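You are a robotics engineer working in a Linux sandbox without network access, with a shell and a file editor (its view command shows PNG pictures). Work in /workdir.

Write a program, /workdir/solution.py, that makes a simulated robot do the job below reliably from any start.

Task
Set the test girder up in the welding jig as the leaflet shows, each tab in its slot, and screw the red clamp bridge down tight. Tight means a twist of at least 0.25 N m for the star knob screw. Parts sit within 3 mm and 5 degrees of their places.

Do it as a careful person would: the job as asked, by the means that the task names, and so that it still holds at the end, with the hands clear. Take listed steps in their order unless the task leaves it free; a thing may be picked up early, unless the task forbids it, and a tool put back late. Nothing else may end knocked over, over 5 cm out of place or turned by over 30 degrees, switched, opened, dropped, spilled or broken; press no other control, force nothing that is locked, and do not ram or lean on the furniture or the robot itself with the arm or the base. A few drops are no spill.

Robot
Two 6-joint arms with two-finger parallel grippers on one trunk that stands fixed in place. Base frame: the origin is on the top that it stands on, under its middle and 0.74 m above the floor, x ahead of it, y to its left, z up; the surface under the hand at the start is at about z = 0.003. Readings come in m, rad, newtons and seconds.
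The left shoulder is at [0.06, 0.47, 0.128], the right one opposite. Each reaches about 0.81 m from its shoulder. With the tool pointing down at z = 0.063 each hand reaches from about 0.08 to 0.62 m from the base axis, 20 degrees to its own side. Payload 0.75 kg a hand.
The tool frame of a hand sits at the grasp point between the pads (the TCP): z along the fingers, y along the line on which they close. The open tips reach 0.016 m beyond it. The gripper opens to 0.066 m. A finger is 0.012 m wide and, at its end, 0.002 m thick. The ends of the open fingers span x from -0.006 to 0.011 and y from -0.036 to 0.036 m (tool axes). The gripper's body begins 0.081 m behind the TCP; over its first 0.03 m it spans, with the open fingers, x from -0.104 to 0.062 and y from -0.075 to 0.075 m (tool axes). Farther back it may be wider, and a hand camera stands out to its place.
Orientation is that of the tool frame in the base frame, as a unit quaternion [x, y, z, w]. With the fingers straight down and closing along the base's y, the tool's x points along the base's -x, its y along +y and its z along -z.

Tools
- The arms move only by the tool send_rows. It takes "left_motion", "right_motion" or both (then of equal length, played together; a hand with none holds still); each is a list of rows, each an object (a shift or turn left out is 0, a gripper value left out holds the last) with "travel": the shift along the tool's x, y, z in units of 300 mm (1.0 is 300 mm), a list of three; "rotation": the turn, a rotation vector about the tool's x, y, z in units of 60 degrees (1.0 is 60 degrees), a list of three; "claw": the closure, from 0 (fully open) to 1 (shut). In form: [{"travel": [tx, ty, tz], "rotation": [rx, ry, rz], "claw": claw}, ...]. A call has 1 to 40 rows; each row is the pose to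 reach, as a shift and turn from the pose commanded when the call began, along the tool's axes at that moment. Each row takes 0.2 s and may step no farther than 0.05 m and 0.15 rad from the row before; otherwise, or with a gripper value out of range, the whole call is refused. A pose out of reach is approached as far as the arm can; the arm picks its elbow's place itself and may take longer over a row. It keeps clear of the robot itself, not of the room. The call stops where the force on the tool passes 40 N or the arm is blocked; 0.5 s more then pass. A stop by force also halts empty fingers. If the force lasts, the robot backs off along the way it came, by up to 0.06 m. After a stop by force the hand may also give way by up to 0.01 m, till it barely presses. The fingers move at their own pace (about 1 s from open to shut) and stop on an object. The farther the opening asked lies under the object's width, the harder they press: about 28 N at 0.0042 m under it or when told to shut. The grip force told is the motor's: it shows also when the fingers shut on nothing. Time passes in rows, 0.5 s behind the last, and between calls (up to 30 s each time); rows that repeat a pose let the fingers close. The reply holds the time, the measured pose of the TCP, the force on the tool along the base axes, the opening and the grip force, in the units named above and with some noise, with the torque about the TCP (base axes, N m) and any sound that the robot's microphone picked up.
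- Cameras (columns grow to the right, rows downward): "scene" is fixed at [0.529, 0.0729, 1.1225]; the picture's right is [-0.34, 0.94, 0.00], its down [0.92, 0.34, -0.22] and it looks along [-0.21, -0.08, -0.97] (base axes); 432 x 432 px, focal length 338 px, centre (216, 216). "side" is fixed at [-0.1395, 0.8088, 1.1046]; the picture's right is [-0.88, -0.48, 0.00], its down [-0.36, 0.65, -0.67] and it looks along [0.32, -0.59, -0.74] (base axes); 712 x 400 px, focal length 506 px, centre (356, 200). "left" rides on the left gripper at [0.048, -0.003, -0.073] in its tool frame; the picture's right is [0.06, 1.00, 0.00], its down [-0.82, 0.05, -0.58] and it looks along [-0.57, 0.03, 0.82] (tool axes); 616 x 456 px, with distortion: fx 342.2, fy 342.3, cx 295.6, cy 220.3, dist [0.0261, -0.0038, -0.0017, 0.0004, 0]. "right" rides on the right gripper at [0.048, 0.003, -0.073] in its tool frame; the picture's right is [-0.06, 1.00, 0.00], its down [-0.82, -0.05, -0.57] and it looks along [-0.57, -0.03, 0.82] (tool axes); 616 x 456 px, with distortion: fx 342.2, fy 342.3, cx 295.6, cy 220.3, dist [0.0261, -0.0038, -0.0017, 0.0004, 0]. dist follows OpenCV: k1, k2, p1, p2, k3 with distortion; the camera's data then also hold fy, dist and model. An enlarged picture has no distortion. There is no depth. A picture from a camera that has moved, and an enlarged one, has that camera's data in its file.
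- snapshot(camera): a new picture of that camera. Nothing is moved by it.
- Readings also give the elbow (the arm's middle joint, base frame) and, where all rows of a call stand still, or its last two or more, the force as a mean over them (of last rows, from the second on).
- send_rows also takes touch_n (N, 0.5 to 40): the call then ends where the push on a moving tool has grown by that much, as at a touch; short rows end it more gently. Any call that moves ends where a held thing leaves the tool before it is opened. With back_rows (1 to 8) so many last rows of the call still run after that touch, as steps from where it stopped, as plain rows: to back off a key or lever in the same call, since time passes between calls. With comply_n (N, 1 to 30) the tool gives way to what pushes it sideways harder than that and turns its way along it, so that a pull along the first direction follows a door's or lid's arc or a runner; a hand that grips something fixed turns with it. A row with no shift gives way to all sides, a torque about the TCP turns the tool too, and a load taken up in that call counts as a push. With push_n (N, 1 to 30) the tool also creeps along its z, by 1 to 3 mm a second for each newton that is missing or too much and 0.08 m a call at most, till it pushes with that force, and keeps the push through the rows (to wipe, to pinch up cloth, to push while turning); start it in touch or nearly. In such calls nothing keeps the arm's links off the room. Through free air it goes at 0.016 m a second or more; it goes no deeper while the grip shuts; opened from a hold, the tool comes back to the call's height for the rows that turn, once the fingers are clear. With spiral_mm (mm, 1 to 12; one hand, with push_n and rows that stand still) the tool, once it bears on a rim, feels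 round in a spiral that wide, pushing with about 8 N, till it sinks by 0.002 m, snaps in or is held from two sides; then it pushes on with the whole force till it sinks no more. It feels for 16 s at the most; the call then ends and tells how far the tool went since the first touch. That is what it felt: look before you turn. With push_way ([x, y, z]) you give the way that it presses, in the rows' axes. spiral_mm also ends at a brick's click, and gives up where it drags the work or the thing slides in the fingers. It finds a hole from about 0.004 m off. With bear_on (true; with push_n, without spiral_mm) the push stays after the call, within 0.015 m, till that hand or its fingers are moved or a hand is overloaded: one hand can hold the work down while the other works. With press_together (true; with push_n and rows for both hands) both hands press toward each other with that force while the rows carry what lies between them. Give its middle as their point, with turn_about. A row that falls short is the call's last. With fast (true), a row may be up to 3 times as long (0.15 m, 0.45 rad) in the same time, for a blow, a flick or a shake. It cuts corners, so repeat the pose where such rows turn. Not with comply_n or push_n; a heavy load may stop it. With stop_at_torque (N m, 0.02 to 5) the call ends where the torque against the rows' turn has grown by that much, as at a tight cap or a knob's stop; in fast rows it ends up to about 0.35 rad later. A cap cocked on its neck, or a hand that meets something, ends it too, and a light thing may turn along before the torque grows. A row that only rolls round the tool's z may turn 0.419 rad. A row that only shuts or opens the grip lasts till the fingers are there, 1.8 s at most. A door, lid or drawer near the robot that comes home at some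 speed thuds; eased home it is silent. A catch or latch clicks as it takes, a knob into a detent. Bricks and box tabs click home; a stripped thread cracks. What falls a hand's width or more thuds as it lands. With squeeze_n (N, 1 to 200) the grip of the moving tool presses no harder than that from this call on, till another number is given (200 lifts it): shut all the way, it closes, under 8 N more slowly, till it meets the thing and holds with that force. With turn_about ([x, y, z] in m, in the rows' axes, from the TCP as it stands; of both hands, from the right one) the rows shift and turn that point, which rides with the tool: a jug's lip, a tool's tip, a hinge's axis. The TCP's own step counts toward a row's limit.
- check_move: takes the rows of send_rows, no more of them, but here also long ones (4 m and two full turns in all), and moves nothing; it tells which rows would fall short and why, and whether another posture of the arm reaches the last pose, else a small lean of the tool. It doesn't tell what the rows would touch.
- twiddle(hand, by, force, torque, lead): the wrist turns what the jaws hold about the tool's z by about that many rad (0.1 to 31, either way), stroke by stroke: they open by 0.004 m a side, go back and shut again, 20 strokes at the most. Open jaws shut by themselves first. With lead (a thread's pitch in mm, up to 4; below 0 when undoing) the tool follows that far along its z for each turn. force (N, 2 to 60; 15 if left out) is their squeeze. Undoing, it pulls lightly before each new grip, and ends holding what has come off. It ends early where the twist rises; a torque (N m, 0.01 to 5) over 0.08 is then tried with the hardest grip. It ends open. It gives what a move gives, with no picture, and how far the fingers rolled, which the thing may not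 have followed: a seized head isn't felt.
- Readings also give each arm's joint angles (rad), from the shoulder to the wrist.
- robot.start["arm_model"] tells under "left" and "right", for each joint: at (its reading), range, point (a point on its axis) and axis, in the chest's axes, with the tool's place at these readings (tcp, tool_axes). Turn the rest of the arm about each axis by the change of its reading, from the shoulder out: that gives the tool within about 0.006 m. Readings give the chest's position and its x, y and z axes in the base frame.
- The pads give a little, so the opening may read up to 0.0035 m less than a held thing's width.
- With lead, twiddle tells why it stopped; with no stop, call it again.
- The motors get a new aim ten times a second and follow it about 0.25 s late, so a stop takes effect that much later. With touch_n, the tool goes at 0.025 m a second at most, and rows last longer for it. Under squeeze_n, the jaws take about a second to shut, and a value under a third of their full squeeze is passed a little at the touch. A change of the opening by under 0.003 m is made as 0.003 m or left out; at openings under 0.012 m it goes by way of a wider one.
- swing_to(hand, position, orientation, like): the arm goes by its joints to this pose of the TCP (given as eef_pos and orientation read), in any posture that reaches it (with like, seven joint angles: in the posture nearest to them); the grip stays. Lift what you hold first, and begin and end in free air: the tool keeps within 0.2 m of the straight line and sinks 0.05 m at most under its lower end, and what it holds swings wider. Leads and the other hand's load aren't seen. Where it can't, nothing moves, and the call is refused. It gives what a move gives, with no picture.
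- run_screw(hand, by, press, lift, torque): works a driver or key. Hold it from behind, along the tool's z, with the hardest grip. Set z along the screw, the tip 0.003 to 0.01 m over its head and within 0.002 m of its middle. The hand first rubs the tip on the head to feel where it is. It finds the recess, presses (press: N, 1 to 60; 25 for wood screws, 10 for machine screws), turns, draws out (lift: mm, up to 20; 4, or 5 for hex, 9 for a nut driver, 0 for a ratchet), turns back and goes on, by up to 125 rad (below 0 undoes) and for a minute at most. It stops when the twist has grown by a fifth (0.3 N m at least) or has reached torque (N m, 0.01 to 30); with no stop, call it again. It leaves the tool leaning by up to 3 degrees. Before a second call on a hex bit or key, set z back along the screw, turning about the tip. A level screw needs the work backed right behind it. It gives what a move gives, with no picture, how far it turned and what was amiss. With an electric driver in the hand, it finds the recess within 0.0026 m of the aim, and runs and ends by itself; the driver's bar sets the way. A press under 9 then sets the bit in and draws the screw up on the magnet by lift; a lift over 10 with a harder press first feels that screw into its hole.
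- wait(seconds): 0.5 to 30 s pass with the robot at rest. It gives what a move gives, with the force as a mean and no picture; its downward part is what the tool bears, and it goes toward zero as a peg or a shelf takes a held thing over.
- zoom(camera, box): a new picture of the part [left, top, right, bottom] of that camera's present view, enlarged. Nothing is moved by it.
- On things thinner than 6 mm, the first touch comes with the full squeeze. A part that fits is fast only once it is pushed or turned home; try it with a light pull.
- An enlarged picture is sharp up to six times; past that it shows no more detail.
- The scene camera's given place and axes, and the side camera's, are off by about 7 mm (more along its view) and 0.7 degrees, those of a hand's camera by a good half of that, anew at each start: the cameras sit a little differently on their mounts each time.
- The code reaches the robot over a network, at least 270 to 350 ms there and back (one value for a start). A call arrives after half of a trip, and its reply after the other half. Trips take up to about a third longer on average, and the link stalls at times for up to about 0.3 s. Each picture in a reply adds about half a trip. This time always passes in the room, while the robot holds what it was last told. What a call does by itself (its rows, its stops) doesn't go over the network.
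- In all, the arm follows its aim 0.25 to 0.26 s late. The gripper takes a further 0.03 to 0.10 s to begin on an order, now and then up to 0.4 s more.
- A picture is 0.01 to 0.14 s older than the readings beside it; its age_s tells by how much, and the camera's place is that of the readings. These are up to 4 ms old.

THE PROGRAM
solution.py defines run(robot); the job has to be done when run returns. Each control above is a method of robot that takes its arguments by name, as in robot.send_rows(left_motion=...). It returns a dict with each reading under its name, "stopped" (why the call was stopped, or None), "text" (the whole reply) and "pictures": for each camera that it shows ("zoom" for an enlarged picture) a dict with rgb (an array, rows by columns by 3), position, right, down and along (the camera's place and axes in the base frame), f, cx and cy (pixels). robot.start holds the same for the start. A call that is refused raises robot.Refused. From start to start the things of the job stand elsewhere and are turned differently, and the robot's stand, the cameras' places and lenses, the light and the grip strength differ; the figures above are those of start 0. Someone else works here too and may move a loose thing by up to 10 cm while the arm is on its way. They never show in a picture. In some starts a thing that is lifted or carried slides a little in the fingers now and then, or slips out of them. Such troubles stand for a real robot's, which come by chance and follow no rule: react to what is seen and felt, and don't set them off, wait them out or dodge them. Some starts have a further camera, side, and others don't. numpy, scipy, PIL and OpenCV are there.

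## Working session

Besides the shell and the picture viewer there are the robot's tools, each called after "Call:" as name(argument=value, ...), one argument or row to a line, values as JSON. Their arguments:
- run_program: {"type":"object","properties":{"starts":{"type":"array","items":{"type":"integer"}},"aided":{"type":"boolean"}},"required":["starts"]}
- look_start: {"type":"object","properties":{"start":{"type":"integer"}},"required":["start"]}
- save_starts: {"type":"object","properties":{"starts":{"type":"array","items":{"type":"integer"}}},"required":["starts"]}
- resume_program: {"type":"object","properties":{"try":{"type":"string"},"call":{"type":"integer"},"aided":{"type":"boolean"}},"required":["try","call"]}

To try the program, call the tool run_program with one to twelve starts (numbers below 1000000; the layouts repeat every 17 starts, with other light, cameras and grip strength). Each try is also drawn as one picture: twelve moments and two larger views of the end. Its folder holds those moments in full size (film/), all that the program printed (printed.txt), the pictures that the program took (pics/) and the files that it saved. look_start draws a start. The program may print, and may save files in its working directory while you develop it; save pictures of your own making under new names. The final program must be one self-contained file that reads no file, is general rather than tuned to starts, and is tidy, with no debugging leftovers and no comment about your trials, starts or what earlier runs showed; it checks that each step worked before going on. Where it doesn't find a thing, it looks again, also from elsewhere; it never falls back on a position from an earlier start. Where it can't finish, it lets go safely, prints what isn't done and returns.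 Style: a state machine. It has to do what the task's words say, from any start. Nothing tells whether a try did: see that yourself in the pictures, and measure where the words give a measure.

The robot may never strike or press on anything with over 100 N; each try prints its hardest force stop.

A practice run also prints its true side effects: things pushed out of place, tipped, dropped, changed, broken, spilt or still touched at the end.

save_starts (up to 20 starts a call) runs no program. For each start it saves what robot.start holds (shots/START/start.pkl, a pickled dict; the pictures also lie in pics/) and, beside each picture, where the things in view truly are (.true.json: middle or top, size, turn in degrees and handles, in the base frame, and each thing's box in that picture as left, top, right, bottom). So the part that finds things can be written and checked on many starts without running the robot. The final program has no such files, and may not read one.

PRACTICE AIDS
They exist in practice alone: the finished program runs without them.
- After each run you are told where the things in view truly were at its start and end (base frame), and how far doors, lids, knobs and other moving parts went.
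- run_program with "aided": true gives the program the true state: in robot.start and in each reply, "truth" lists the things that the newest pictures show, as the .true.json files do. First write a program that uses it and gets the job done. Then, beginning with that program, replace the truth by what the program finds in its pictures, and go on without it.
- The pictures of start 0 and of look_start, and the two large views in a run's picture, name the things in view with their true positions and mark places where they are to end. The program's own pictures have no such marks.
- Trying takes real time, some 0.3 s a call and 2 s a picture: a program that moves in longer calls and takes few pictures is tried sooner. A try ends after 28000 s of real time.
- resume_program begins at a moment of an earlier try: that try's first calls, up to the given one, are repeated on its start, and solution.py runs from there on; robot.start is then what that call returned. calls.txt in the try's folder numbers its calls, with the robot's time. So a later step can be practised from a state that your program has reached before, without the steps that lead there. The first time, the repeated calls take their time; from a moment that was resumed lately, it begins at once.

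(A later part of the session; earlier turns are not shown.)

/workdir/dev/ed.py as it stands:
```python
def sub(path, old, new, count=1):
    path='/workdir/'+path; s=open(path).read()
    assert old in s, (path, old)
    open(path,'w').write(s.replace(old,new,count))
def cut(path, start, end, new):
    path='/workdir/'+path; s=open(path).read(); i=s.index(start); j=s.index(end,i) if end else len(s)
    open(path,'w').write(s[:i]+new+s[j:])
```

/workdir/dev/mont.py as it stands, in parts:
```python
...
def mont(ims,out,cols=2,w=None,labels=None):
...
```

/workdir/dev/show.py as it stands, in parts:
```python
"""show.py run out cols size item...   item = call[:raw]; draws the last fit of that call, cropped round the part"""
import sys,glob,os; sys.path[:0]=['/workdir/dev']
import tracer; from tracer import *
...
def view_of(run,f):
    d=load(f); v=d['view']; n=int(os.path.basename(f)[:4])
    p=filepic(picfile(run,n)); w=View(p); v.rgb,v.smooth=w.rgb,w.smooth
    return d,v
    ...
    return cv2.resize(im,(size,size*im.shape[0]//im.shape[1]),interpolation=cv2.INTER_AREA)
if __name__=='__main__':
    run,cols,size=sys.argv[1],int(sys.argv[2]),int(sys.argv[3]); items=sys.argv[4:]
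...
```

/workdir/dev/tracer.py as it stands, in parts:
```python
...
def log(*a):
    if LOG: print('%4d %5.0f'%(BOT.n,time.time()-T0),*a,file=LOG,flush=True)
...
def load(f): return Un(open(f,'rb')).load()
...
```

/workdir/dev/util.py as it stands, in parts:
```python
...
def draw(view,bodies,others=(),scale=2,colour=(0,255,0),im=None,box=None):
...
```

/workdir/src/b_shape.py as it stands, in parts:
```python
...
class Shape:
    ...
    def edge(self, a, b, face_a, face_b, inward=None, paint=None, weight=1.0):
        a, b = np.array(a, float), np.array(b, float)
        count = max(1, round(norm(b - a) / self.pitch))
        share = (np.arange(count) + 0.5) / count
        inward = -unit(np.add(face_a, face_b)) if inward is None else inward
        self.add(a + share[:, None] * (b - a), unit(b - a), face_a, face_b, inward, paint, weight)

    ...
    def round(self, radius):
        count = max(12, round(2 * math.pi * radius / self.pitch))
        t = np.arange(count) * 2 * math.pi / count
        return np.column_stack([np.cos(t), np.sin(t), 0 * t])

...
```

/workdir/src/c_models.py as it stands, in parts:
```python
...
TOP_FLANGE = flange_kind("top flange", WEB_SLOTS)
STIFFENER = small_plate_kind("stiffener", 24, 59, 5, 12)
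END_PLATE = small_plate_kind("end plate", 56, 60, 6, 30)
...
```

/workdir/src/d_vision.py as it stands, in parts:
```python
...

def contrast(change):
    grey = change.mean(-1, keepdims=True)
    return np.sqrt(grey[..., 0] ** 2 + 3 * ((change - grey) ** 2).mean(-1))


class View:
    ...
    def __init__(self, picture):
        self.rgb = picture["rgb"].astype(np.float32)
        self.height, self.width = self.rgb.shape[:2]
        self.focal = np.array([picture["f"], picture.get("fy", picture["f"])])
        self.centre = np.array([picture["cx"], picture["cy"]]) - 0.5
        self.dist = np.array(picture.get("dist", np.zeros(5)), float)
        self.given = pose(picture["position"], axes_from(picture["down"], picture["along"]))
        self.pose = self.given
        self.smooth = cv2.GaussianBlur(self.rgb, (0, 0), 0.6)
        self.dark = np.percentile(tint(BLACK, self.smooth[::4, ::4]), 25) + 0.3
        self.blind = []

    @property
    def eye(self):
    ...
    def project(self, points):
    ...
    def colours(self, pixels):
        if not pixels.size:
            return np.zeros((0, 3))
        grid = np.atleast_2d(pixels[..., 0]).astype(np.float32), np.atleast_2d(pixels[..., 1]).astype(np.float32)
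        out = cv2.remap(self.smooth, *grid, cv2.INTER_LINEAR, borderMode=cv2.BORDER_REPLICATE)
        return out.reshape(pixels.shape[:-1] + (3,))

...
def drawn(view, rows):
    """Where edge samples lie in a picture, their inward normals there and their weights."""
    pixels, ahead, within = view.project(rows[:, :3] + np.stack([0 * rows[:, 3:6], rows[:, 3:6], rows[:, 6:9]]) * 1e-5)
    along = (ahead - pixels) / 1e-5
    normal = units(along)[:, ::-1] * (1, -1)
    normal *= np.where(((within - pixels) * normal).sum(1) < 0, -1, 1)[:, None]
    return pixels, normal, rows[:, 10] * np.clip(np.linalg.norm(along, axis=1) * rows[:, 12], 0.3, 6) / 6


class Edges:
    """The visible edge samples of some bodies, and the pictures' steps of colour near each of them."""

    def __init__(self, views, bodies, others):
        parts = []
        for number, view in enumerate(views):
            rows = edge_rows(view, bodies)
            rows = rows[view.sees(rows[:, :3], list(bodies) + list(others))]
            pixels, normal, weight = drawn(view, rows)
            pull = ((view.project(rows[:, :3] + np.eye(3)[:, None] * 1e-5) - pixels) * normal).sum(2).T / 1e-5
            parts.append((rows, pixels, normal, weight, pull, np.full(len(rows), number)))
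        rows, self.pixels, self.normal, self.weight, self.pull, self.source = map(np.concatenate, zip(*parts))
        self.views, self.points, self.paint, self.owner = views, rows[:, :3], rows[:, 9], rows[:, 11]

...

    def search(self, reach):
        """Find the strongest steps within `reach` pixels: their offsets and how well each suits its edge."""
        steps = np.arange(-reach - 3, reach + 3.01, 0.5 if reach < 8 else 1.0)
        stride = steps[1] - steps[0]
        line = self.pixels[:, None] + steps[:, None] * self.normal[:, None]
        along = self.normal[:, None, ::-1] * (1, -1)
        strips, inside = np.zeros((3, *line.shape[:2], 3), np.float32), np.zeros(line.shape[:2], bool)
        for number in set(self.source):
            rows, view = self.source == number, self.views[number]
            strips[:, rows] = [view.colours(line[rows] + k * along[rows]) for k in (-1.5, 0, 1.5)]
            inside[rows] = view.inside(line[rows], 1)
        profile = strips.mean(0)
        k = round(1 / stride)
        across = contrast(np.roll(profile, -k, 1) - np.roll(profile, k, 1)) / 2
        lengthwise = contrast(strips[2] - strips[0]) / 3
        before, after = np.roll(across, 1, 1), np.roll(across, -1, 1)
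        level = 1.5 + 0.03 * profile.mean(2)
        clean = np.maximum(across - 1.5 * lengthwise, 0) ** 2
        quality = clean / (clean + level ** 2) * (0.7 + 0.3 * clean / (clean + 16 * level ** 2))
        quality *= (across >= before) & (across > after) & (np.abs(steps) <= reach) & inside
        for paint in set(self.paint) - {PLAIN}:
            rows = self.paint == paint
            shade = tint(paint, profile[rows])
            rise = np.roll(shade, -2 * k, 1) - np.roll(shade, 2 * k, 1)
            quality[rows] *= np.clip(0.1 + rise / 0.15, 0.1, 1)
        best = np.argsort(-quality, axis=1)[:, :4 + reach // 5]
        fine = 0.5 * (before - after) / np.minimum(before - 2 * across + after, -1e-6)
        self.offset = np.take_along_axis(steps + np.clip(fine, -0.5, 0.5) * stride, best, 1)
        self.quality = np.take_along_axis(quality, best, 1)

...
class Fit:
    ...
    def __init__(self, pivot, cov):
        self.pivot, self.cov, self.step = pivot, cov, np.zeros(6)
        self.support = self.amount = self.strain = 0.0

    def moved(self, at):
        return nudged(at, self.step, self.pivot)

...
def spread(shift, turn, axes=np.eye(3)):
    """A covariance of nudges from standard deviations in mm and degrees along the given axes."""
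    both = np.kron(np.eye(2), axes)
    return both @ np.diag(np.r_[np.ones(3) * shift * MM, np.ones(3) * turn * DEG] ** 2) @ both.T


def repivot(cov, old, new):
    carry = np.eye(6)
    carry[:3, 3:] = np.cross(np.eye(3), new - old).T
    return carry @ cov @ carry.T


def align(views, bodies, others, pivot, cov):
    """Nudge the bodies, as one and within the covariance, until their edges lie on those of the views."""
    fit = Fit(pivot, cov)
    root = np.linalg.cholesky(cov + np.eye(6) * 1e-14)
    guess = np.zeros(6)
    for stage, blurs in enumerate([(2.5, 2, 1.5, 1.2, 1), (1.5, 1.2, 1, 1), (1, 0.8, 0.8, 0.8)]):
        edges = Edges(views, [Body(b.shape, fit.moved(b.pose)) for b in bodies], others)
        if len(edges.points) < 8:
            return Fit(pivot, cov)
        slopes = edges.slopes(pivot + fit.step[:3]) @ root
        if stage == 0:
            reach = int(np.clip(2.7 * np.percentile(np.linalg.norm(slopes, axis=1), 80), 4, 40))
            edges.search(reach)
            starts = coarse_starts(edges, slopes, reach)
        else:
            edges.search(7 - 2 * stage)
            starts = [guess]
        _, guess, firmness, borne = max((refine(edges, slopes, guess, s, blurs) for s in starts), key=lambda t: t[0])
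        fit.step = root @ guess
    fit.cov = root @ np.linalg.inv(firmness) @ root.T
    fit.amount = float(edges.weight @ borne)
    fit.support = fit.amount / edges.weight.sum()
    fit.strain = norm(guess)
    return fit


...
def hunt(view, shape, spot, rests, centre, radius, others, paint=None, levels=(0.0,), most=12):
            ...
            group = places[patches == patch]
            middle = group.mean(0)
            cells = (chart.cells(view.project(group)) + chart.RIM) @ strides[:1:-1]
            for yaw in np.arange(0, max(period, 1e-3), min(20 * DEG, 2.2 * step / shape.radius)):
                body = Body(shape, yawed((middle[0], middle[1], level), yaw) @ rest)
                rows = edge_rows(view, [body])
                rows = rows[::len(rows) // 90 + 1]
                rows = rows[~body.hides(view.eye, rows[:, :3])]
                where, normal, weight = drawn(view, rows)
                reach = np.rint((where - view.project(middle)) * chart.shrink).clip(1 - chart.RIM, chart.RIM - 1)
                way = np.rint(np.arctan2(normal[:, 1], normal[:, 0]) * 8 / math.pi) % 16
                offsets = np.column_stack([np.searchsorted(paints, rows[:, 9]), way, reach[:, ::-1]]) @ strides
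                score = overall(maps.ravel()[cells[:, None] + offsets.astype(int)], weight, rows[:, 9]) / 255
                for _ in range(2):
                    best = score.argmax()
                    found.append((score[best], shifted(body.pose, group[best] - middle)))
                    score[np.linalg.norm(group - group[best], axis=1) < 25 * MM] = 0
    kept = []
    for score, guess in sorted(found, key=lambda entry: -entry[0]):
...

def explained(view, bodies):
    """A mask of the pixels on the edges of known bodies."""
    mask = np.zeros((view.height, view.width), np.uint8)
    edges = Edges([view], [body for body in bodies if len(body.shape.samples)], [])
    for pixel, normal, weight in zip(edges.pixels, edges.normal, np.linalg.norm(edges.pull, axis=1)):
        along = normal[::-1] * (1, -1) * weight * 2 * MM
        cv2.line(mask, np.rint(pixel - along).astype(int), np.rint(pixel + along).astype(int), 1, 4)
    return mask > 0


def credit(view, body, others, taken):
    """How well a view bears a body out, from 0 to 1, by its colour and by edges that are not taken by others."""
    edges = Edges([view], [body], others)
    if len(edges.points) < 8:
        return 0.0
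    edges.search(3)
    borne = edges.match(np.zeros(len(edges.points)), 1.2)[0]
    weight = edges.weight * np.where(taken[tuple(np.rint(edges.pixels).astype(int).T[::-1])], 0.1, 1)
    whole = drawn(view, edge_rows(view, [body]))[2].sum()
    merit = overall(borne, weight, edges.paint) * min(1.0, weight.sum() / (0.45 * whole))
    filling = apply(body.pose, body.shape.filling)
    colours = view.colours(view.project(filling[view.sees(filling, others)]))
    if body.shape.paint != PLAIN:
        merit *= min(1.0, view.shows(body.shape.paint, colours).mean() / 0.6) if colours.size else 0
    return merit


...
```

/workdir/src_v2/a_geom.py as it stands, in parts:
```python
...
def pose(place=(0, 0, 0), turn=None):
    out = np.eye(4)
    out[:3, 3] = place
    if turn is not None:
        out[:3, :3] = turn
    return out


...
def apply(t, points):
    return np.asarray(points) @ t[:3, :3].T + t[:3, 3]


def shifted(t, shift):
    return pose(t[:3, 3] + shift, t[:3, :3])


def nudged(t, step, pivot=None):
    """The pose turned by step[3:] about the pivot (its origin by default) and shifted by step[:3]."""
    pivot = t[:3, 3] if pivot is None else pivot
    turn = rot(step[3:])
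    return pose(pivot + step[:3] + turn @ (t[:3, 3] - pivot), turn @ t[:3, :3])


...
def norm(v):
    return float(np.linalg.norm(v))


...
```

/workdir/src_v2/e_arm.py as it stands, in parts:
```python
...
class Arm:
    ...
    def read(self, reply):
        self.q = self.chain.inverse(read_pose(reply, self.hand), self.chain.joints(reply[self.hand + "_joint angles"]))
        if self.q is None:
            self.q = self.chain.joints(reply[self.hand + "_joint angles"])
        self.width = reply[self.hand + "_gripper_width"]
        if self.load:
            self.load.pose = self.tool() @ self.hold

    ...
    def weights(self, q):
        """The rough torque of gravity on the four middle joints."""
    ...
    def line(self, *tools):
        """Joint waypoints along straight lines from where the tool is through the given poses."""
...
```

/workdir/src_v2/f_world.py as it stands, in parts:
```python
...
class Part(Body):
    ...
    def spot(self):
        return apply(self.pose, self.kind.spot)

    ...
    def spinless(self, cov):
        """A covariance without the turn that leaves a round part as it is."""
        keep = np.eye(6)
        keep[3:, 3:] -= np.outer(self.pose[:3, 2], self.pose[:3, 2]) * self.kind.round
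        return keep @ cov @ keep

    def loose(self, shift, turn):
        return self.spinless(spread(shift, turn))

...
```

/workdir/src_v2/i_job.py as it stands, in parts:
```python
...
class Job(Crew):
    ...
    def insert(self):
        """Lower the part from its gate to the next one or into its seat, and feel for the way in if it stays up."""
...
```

```bash
cd /workdir; cat > /tmp/e2.py <<'E'
import sys; sys.path.insert(0,'/workdir/dev')
from ed import *
cut('src/d_vision.py','        along = self.normal[:, None, ::-1] * (1, -1)\n','        quality *= (across >= before)','''        apart = np.clip(self.length / 3, 0.75, TUNE[0])[:, None, None]
        along = self.normal[:, None, ::-1] * (1, -1) * apart
        strips, inside = np.zeros((5, *line.shape[:2], 3), np.float32), np.zeros(line.shape[:2], bool)
        grain = np.zeros((len(line), 1))
        for number in set(self.source):
            rows, view = self.source == number, self.views[number]
            strips[:, rows] = [view.colours(line[rows] + k * along[rows]) for k in range(-2, 3)]
            inside[rows], grain[rows] = view.inside(line[rows], 1), view.grain
        profile = strips.mean(0)
        k = round(1 / stride)
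        across = contrast(np.roll(profile, -k, 1) - np.roll(profile, k, 1)) / 2
        lengthwise = contrast(np.tensordot(np.arange(-2, 3) / 10, strips, 1) / apart)
        before, after = np.roll(across, 1, 1), np.roll(across, -1, 1)
        level = TUNE[1] + TUNE[2] * grain + TUNE[3] * profile.mean(2)
        clean = np.maximum(across - TUNE[4] * lengthwise, 0) ** 2
        quality = clean / (clean + level ** 2) * (0.7 + 0.3 * clean / (clean + 16 * level ** 2))
''')
sub('src/d_vision.py','''class Edges:''','''TUNE = [2.0, 0.5, 1.0, 0.02, 1.5]  # dev


class Edges:''')
sub('src/d_vision.py','''        self.blind = []

    @property''','''        self.grain = float(np.median(contrast(self.smooth[::3, 2::3][:, :self.width // 4] - self.smooth[::3, ::3][:, :self.width // 4]))) / 2
        self.blind = []

    @property''')
sub('src/d_vision.py','''    """Where edge samples lie in a picture, their inward normals there and their weights."""''','''    """Where edge samples lie in a picture, their inward normals there, their weights and their lengths."""''')
sub('src/d_vision.py','''    return pixels, normal, rows[:, 10] * np.clip(np.linalg.norm(along, axis=1) * rows[:, 12], 0.3, 6) / 6''','''    length = np.linalg.norm(along, axis=1) * rows[:, 12]
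    return pixels, normal, rows[:, 10] * np.clip(length, 0.3, 6) / 6, length''')
sub('src/d_vision.py','''            pixels, normal, weight = drawn(view, rows)
''','''            pixels, normal, weight, length = drawn(view, rows)
''')
sub('src/d_vision.py','''parts.append((rows, pixels, normal, weight, pull, np.full(len(rows), number)))
        rows, self.pixels, self.normal, self.weight, self.pull, self.source = map''','''parts.append((rows, pixels, normal, weight, length, pull, np.full(len(rows), number)))
        rows, self.pixels, self.normal, self.weight, self.length, self.pull, self.source = map''')
sub('src/d_vision.py','where, normal, weight = drawn(view, rows)','where, normal, weight, _ = drawn(view, rows)')
sub('src/d_vision.py','''        self.support = self.amount = self.strain = 0.0
''','''        self.support = self.amount = self.strain = self.merit = 0.0
''')
sub('src/d_vision.py','''    fit.strain = norm(guess)
''','''    fit.strain = norm(guess)
    fit.merit = 2 * (fit.amount - 0.3 * edges.weight.sum()) - (guess @ guess + np.linalg.slogdet(firmness)[1]) / 2
''')
sub('dev/show.py','v.rgb,v.smooth=w.rgb,w.smooth','v.rgb,v.smooth,v.grain=w.rgb,w.smooth,w.grain')
E
python /tmp/e2.py; cat > dev/pairs.py <<'E'
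"""collect gate gauge pairs of old runs"""
import sys,glob,os,re; sys.path[:0]=['/workdir/dev']
from show import *
def pairs(run,names=('stiffener',)):
    out=[]
    L=open(f'/workdir/runs/{run}/log.txt').read().split('\n')
    for l in L:
        if 'GAUGE' in l:
            n=int(l.split()[0])
            for nm in names:
                a,b=[f'/workdir/runs/{run}/fit/{k:04d}_track_{nm}.pkl' for k in(n-1,n)]
                if os.path.exists(a) and os.path.exists(b): out.append((run,n,a,b))
    return out
def get(p):
    run,n,a,b=p; da,va=view_of(run,a); db,vb=view_of(run,b)
    return [va,vb],da['bodies'][0],da['others'],da['extra'][0]
def tile(v,body,others,size=300,sc=2):
    g=v.rgb; v.rgb=np.clip(g/255,0,1)**0.55*255; im=draw(v,[body],others,sc); v.rgb=g
    px=v.project(apply(body.pose,body.shape.hull))*sc; px=np.clip(px,0,(im.shape[1],im.shape[0])); c=(px.min(0)+px.max(0))/2; h=min(np.ptp(px,axis=0).max()*0.55+14,im.shape[0]/2)
    c=np.clip(c,h,(im.shape[1]-h,im.shape[0]-h)); im=im[int(c[1]-h):int(c[1]+h),int(c[0]-h):int(c[0]+h)]
    return cv2.resize(im,(size,size),interpolation=cv2.INTER_AREA)
def slide(views,part,scale):
    tool=views[0].blind[0].pose
    return part.spinless(repivot(spread(np.array([3,0.6,3])*scale,np.array([1.5,5,1.5])*scale,tool[:3,:3]),apply(tool,PINCH),part.spot))
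if __name__=='__main__':
    for s in (36,41,47):
        P=pairs(f'015_start{s}'); print(s,len(P))
        for p in P[::6]:
            V,part,O,p0=get(p); print(p[1],[round(v.grain,2) for v in V],[int(v.rgb.mean()) for v in V])
E
python dev/pairs.py
```

```text
36 67
543 [0.61, 1.16] [62, 67]
575 [0.61, 1.18] [62, 69]
600 [0.6, 1.19] [61, 73]
642 [0.56, 1.17] [59, 69]
671 [0.56, 1.17] [52, 70]
704 [0.64, 1.2] [76, 82]
723 [0.6, 1.18] [60, 78]
748 [0.63, 1.18] [68, 79]
774 [0.61, 1.2] [63, 77]
794 [0.61, 1.2] [63, 79]
819 [0.6, 1.18] [62, 77]
846 [0.61, 1.18] [60, 81]
41 28
375 [0.45, 1.19] [61, 62]
415 [0.43, 1.23] [52, 63]
456 [0.44, 1.18] [61, 61]
501 [0.45, 1.21] [66, 65]
549 [0.45, 1.19] [67, 64]
47 46
419 [0.4, 0.91] [48, 64]
444 [0.37, 0.94] [58, 64]
472 [0.38, 0.91] [53, 61]
501 [0.39, 0.91] [54, 60]
530 [0.4, 0.91] [51, 63]
572 [0.38, 0.91] [50, 64]
604 [0.41, 0.89] [59, 67]
656 [0.37, 0.9] [48, 78]
```

```bash
cd /workdir; cat > dev/refs.py <<'E'
from pairs import *
import d_vision
R={}; ims=[]; labs=[]
for s in (36,41,47):
    for p in pairs(f'015_start{s}')[::3]:
        V,part,O,p0=get(p); part.shape=part.kind.shape
        best=None
        for start in (part.pose,p0):
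          for dz in (0,-3,3):
            part.pose=shifted(start,Z*dz*MM)
            f=align(V,[part],O,part.spot,slide(V,part,1)+part.loose(0.4,0.4))
            m=f.amount-0.3*f.amount/max(f.support,1e-6)
            if best is None or m>best[0]: best=(m,f.moved(part.pose),f.support)
        part.pose=best[1]; R[p]=best[1]
        ims.append(tile(V[1],part,O,250)); labs.append('%d/%d s%.2f'%(s,p[1],best[2]))
pickle.dump(R,open('/tmp/refs.pkl','wb'))
mont(ims[:24],'/tmp/s.png',6,None,labs[:24]); mont(ims[24:],'/tmp/s2.png',6,None,labs[24:])
E
cd dev; time python refs.py
```

```text
real	0m9.968s
user	0m9.793s
sys	0m0.140s
```

View /tmp/s.png

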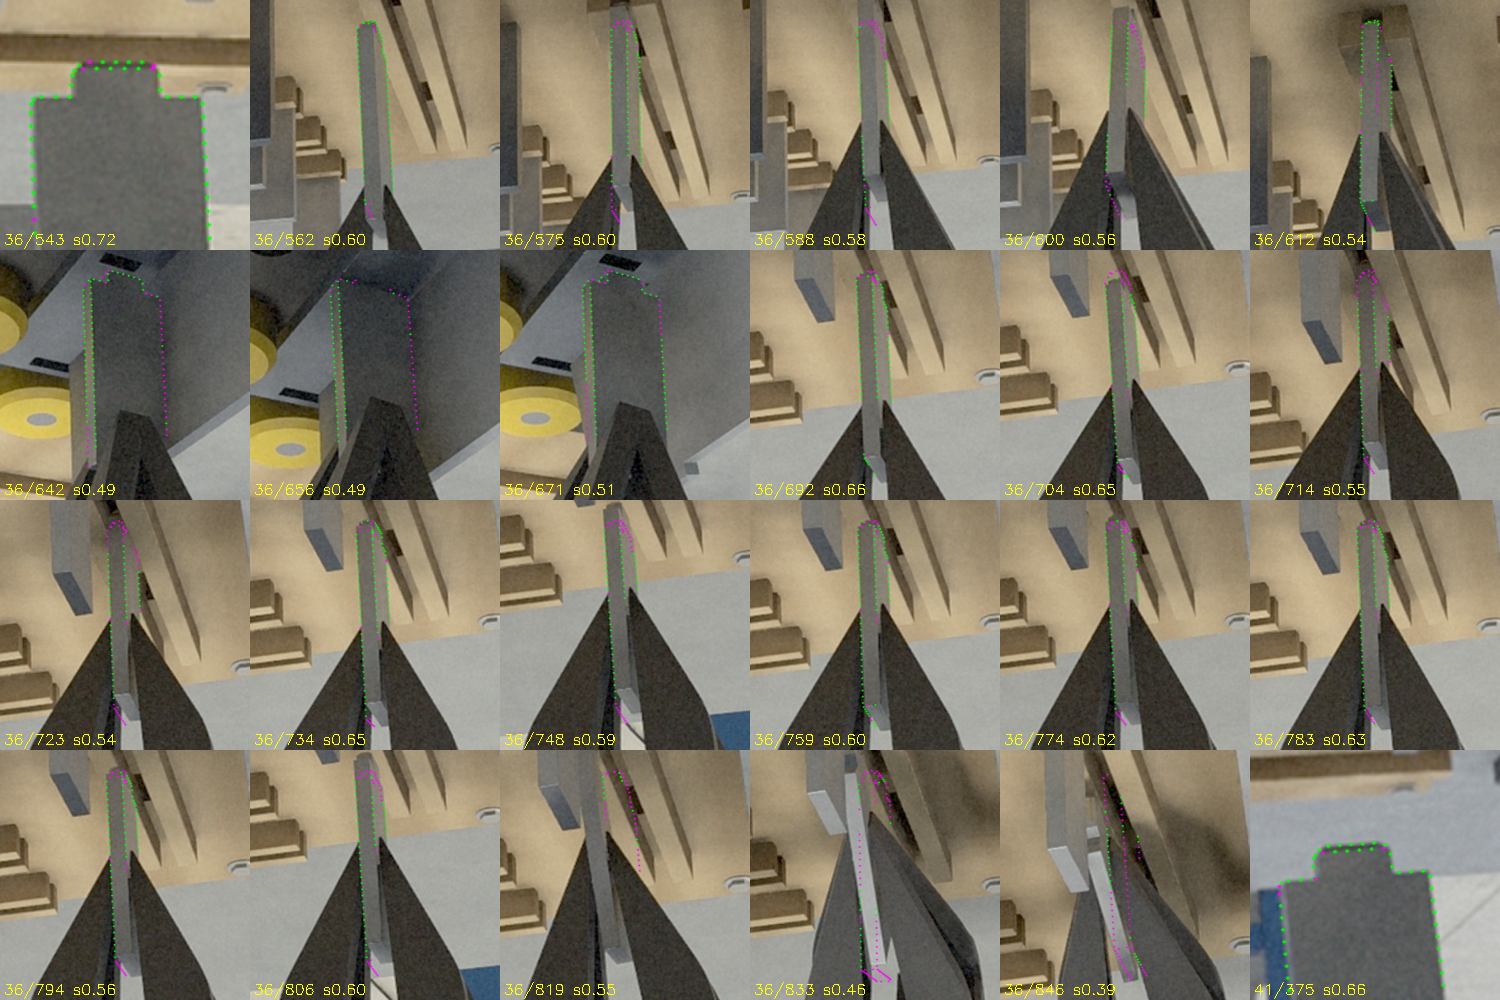

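View /tmp/s2.png

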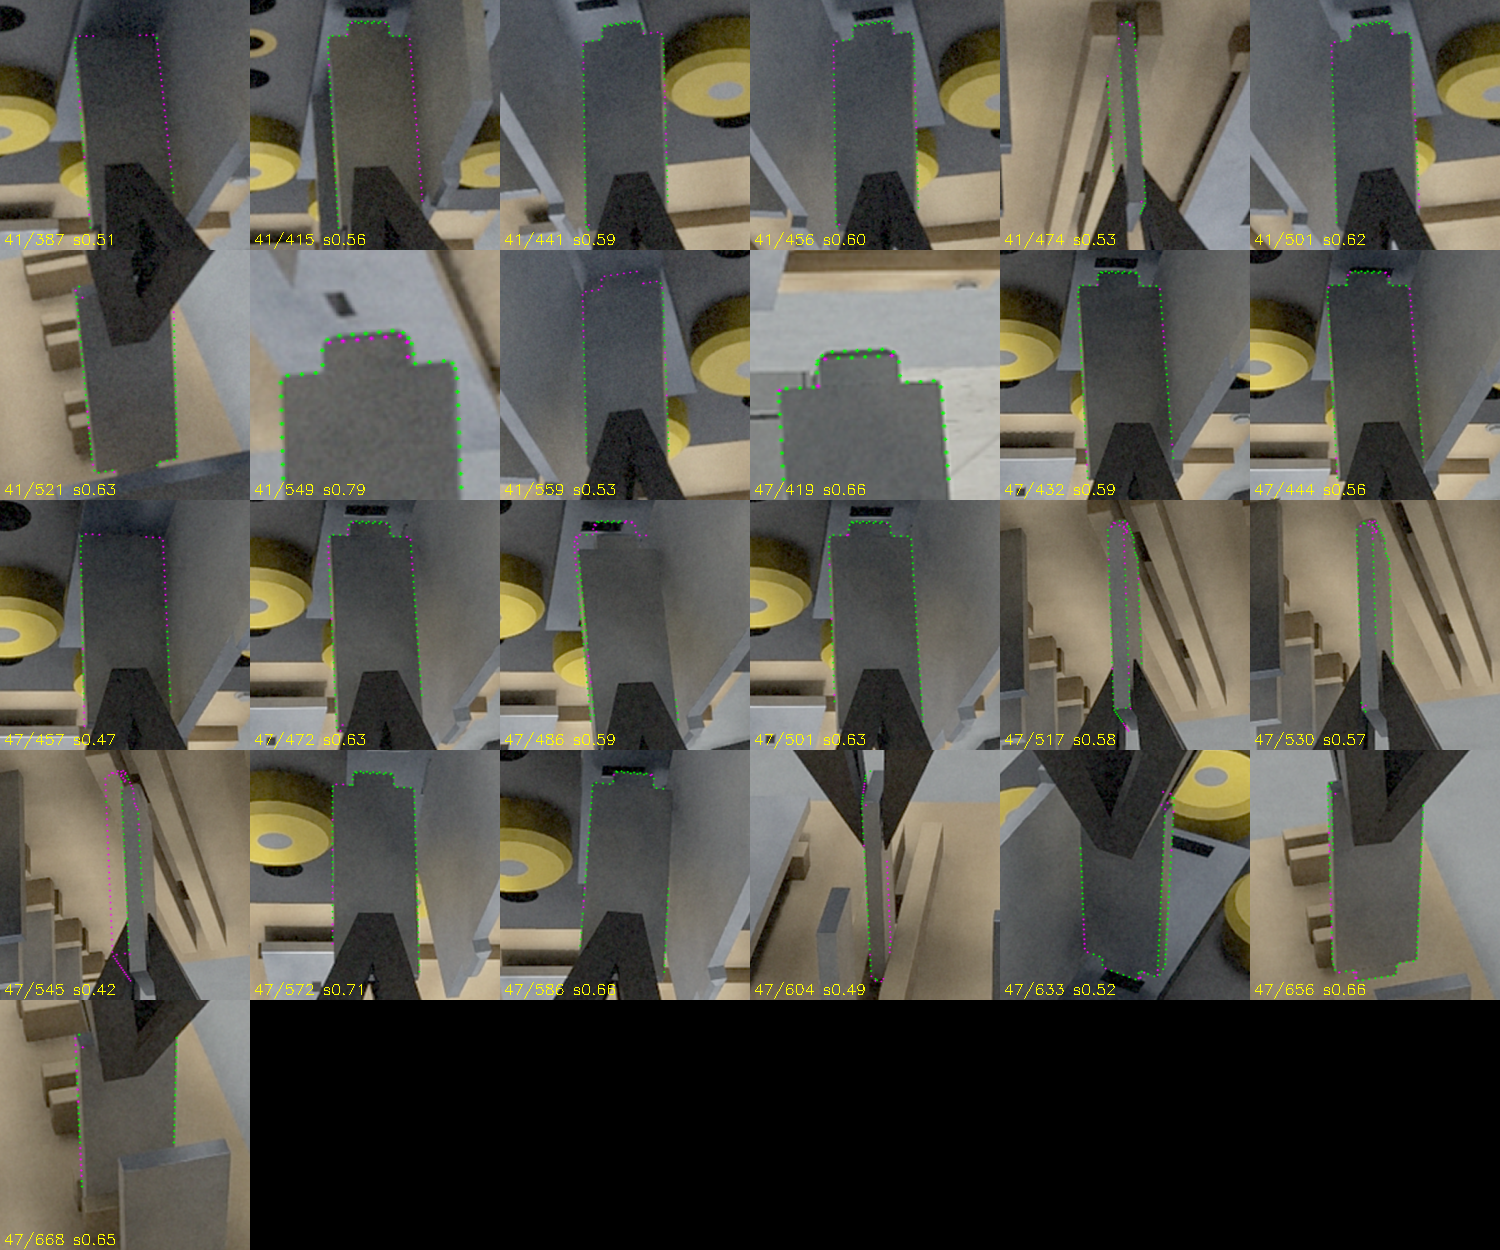

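```bash
cd /workdir; cat > /tmp/e3.py <<'E'
import sys; sys.path.insert(0,'/workdir/dev')
from ed import *
sub('src/d_vision.py','''    def search(self, reach):
        """Find the strongest steps within `reach` pixels: their offsets and how well each suits its edge."""''','''    def search(self, reach, taken=()):
        """Find the strongest steps within `reach` pixels: their offsets and how well each suits its edge.

        Steps count little where they lie along the edges of other things, as a view's map in `taken` has them.
        """''')
sub('src/d_vision.py','''        best = np.argsort(-quality, axis=1)''','''        for number, ways in enumerate(taken):
            rows = self.source == number
            cells = np.rint(line[rows]).astype(int).clip(0, np.array(ways.shape[::-1]) - 1)
            along = np.abs(np.sin(ways[cells[..., 1], cells[..., 0]] - bearing(self.normal[rows])[:, None])) < 0.3
            quality[rows] *= np.where(along, TUNE[5], 1)
        best = np.argsort(-quality, axis=1)''')
sub('src/d_vision.py','TUNE = [2.0, 0.5, 1.0, 0.02, 1.5]','TUNE = [2.0, 0.5, 1.0, 0.02, 1.5, 0.35]')
sub('src/d_vision.py','''def contrast(change):''','''def bearing(vectors):
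    return np.arctan2(vectors[:, 1], vectors[:, 0])


def contrast(change):''')
sub('src/d_vision.py','np.rint(np.arctan2(normal[:, 1], normal[:, 0]) * 8 / math.pi)','np.rint(bearing(normal) * 8 / math.pi)')
sub('src/d_vision.py','def align(views, bodies, others, pivot, cov):','def align(views, bodies, others, pivot, cov, taken=()):')
sub('src/d_vision.py','            edges.search(reach)\n','            edges.search(reach, taken)\n')
sub('src/d_vision.py','            edges.search(7 - 2 * stage)\n','            edges.search(7 - 2 * stage, taken)\n')
cut('src/d_vision.py','def explained(','def credit(','''def explained(view, bodies):
    """A map with the bearings of the known bodies' edges on their pixels, and no number elsewhere."""
    ways = np.full((view.height, view.width), np.nan, np.float32)
    edges = Edges([view], [body for body in bodies if len(body.shape.samples)], [])
    along = edges.normal[:, ::-1] * (1, -1) * edges.length[:, None] / 2
    for a, b, way in zip(*np.rint([edges.pixels - along, edges.pixels + along]).astype(int), bearing(edges.normal)):
        cv2.line(ways, a, b, way, 3)
    return ways


''')
sub('src/d_vision.py','np.where(taken[tuple(np.rint(edges.pixels).astype(int).T[::-1])], 0.1, 1)','np.where(np.isnan(taken[tuple(np.rint(edges.pixels).astype(int).T[::-1])]), 1, 0.1)')
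E
python /tmp/e3.py; cat > dev/bench.py <<'E'
from pairs import *
import d_vision
from d_vision import TUNE
C=[]
for s in (36,41,47):
    for p in pairs(f'015_start{s}'):
        V,part,O,p0=get(p); part.shape=part.kind.shape
        if part.spot[1]>0.25 or part.spot[2]>0.1: continue
        for o in O:
            if hasattr(o,'kind'): o.shape=o.kind.shape
        t=time.time(); T=[explained(v,O) for v in V]; t=time.time()-t
        best=None
        for start in (part.pose,p0):
          for dz in (0,-3,3):
            part.pose=shifted(start,Z*dz*MM)
            f=align(V,[part],O,part.spot,slide(V,part,1)+part.loose(0.4,0.4),T)
            m=f.amount-0.3*f.amount/max(f.support,1e-6)
            if best is None or m>best[0]: best=(m,f.moved(part.pose),f.support)
        part.pose=best[1]; C.append((p,best[1],best[2]))
print(len(C),t); pickle.dump(C,open('/tmp/refs.pkl','wb'))
ims=[]
for p,at,sup in C:
    V,part,O,p0=get(p); part.pose=at; ims.append(tile(V[1],part,O,170))
mont(ims,'/tmp/s.png',9,None,['%s/%d %.2f'%(p[0][-2:],p[1],s) for p,_,s in C])
E
cd dev; time python bench.py
```

```text
53 0.02722930908203125
real	0m16.795s
user	0m16.415s
sys	0m0.261s
```

View /tmp/s.png

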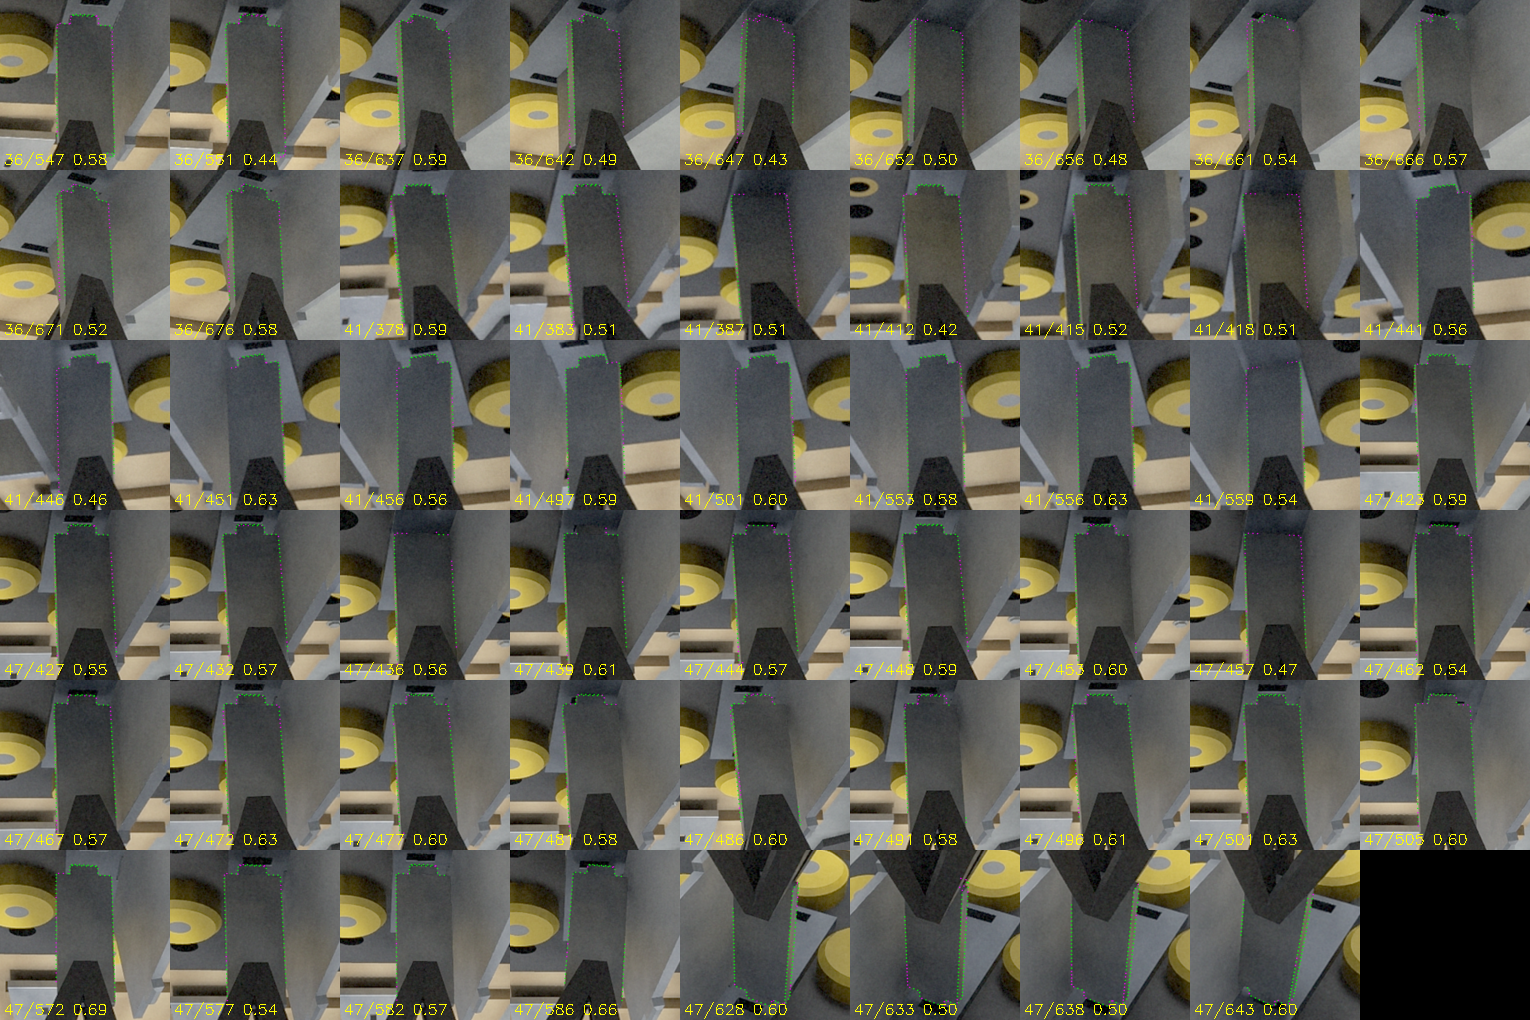

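```bash
cd /workdir/dev; cat > bench2.py <<'E'
from pairs import *
import d_vision
from d_vision import TUNE
C=[]
for p,at,sup in pickle.load(open('/tmp/refs.pkl','rb')):
    if p[1] in(486,): continue
    V,part,O,p0=get(p)
    for o in O+[part]:
        if hasattr(o,'kind'): o.shape=o.kind.shape
    for v in V: v.rgb=None
    part.pose=at; C.append((p,V,part,O,at,[explained(v,O) for v in V]))
def test(label):
    rng=np.random.default_rng(1); res={0.2:[],1:[]}; sup=[]; dm=[]
    for p,V,part,O,at,T in C:
        for sc in res:
            part.pose=at
            part.pose=start=nudged(at,rng.multivariate_normal(np.zeros(6),repivot(spread(np.array([3,0.2,3])*sc,np.array([.3,5,.3])*sc,V[0].blind[0].pose[:3,:3]),apply(V[0].blind[0].pose,PINCH),part.spot)),part.spot)
            F=[align(V,[part],O,part.spot,slide(V,part,k)+part.loose(0.3,0.3),T) for k in(0.25,1.2)]
            f=F[F[1].merit-2>F[0].merit]
            toe=np.array([0,0,-5.5*MM]); res[sc].append(norm(apply(f.moved(start),toe)-apply(at,toe))*1000)
            if sc<1: sup.append(f.support); dm.append(F[1].merit-F[0].merit)
    print(label,*['| %.1f: med %.2f >0.7: %d >1.5: %d'%(sc,np.median(r),(np.array(r)>0.7).sum(),(np.array(r)>1.5).sum()) for sc,r in res.items()],'sup %.2f'%np.mean(sup),'dm max %.1f'%max(dm),flush=True)
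base=list(TUNE)
for ch in eval(sys.argv[1]):
    TUNE[:]=base
    for k,v in ch.items(): TUNE[k]=v
    test(str(ch))
E
(python bench2.py "[{},{0:1.0},{0:3.0},{1:0.2,2:0.6,3:0.012}]" & python bench2.py "[{4:0.8},{5:1},{1:1.5,2:0,3:0.03},{1:0.2,2:0.6,3:0.012,4:0.8}]"; wait)
```

```text
Traceback (most recent call last):
  File "/workdir/dev/bench2.py", line 27, in <module>
    test(str(ch))
    ~~~~^^^^^^^^^
  File "/workdir/dev/bench2.py", line 19, in test
    f=F[F[1].merit-2>F[0].merit]
      ~^^^^^^^^^^^^^^^^^^^^^^^^^
TypeError: list indices must be integers or slices, not numpy.bool
Traceback (most recent call last):
  File "/workdir/dev/bench2.py", line 27, in <module>
    test(str(ch))
    ~~~~^^^^^^^^^
  File "/workdir/dev/bench2.py", line 19, in test
    f=F[F[1].merit-2>F[0].merit]
      ~^^^^^^^^^^^^^^^^^^^^^^^^^
TypeError: list indices must be integers or slices, not numpy.bool
```

```bash
cd /workdir/dev; sed -i 's/f=F\[F\[1\].merit-2>F\[0\].merit\]/f=F[int(F[1].merit-2>F[0].merit)]/' bench2.py
(python bench2.py "[{},{0:1.0},{0:3.0},{1:0.2,2:0.6,3:0.012}]" & python bench2.py "[{4:0.8},{5:1},{1:1.5,2:0,3:0.03},{1:0.2,2:0.6,3:0.012,4:0.8}]"; wait)
```

```text
{} | 0.2: med 0.08 >0.7: 0 >1.5: 0 | 1.0: med 0.32 >0.7: 20 >1.5: 15 sup 0.56 dm max -2.1
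{4: 0.8} | 0.2: med 0.08 >0.7: 0 >1.5: 0 | 1.0: med 0.34 >0.7: 21 >1.5: 14 sup 0.59 dm max -1.4
{0: 1.0} | 0.2: med 0.08 >0.7: 0 >1.5: 0 | 1.0: med 0.43 >0.7: 23 >1.5: 16 sup 0.55 dm max -2.8
{5: 1} | 0.2: med 0.11 >0.7: 1 >1.5: 0 | 1.0: med 0.38 >0.7: 23 >1.5: 15 sup 0.58 dm max 0.1
{1: 1.5, 2: 0, 3: 0.03} | 0.2: med 0.09 >0.7: 0 >1.5: 0 | 1.0: med 0.52 >0.7: 22 >1.5: 16 sup 0.51 dm max -2.5
{0: 3.0} | 0.2: med 0.08 >0.7: 0 >1.5: 0 | 1.0: med 0.37 >0.7: 19 >1.5: 15 sup 0.55 dm max -2.0
{1: 0.2, 2: 0.6, 3: 0.012, 4: 0.8} | 0.2: med 0.10 >0.7: 4 >1.5: 1 | 1.0: med 0.42 >0.7: 19 >1.5: 15 sup 0.69 dm max 2.2
{1: 0.2, 2: 0.6, 3: 0.012} | 0.2: med 0.08 >0.7: 2 >1.5: 0 | 1.0: med 0.30 >0.7: 19 >1.5: 14 sup 0.66 dm max -1.7
```

```bash
cd /workdir/dev; sed -i 's/^            if sc<1: sup/            if len(sys.argv)>2 and res[sc][-1]>1: print(p[0][-2:],p[1],"start",mm(apply(start,toe)-apply(at,toe)),*[("err",mm(apply(g.moved(start),toe)-apply(at,toe)),"m%.1f a%.1f s%.2f"%(g.merit,g.amount,g.support)) for g in F])\n&/' bench2.py; python bench2.py "[{1:0.3,2:0.8,3:0.015}]" v | sed "s/array//g; s/'//g; s/  */ /g"
```

```text
36 637 start [-11.1 -0.5 -5.8] (err, ([-9.9, 0.1, -6.3]), m-27.9 a16.4 s0.19) (err, ([-0.1, 0.4, -8.1]), m13.5 a41.6 s0.48)
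36 647 start [-7.3 -0.3 0.4] (err, ([-2.8, -0.3, 0.6]), m-3.4 a29.8 s0.37) (err, ([ 0.1, -1. , -4. ]), m24.8 a46.1 s0.56)
36 656 start [ 5.4 0.2 -0.4] (err, ([ 2.5, 0.1, -0.1]), m-14.3 a22.5 s0.28) (err, ([-1.2, 2.2, -1.4]), m23.4 a43.5 s0.57)
41 418 start [-6.5 0.4 -5.4] (err, ([-6.4, -0.5, -5.4]), m-5.3 a6.7 s0.31) (err, ([-0.2, 0.2, -5.6]), m11.5 a29.7 s0.53)
41 559 start [-7.4 -0.2 -2.8] (err, ([-4.7, -0.3, -3. ]), m-14.9 a16.3 s0.24) (err, ([0.3, 2.3, 0.2]), m17.7 a33.9 s0.59)
47 427 start [-7.3 -0.1 4.2] (err, ([-6.9, 0.1, 4.2]), m-20.4 a11.1 s0.19) (err, ([-0.3, 1.7, 3. ]), m13.2 a35.9 s0.51)
47 462 start [-0.1 -0.3 1.4] (err, ([-0. , -0.3, 0.2]), m0.3 a35.8 s0.46) (err, ([-0.1, 1.8, -1.1]), m20.8 a41.7 s0.56)
47 467 start [ 8.3 -0.7 2.1] (err, ([ 6. , -0.7, 1.5]), m-22.2 a17.0 s0.22) (err, ([-0.2, 1.8, 2. ]), m22.7 a43.9 s0.55)
47 491 start [-8.1 0.3 -1.7] (err, ([-9.2, 0.2, -1.4]), m-20.3 a10.0 s0.18) (err, ([-0.2, 1.7, -1.6]), m12.3 a27.2 s0.59)
47 496 start [-4.7 -0.5 6.8] (err, ([-6. , -0.7, 6.8]), m-11.0 a16.2 s0.27) (err, ([-0.3, 0.9, -0.5]), m36.0 a50.4 s0.67)
47 501 start [ 7.9 -0.1 -4.1] (err, ([ 6.1, -0.2, -3.9]), m-16.9 a18.3 s0.25) (err, ([-0.6, 1.3, -5.6]), m19.2 a38.5 s0.57)
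47 505 start [ 6.4 -0.1 -2.1] (err, ([ 5.4, -0.2, -3.7]), m-11.1 a20.8 s0.29) (err, ([-0. , 0. , -3.3]), m23.5 a40.0 s0.57)
47 628 start [-6.8 0.4 -2.8] (err, ([-2.6, -0. , -3.5]), m-3.3 a28.6 s0.37) (err, ([-0.3, 0.6, -0.8]), m36.2 a50.0 s0.65)
47 633 start [ 8. 0.5 -3. ] (err, ([ 6.8, 0.4, -3.8]), m-27.9 a10.7 s0.15) (err, ([ 0. , -0.4, -6.1]), m5.6 a29.3 s0.46)
47 638 start [-6.6 0.1 0.2] (err, ([-6.9, 0.2, 0.5]), m-21.9 a11.7 s0.18) (err, ([-0.3, 0.9, -1. ]), m20.4 a40.4 s0.57)
47 643 start [-2.2 -0. 2.7] (err, ([0. , 0.5, 2.4]), m25.6 a39.1 s0.58) (err, ([-0., 0., -0.]), m25.7 a39.7 s0.65)
{1: 0.3, 2: 0.8, 3: 0.015} | 0.2: med 0.07 >0.7: 0 >1.5: 0 | 1.0: med 0.27 >0.7: 18 >1.5: 13 sup 0.61 dm max -1.0
```

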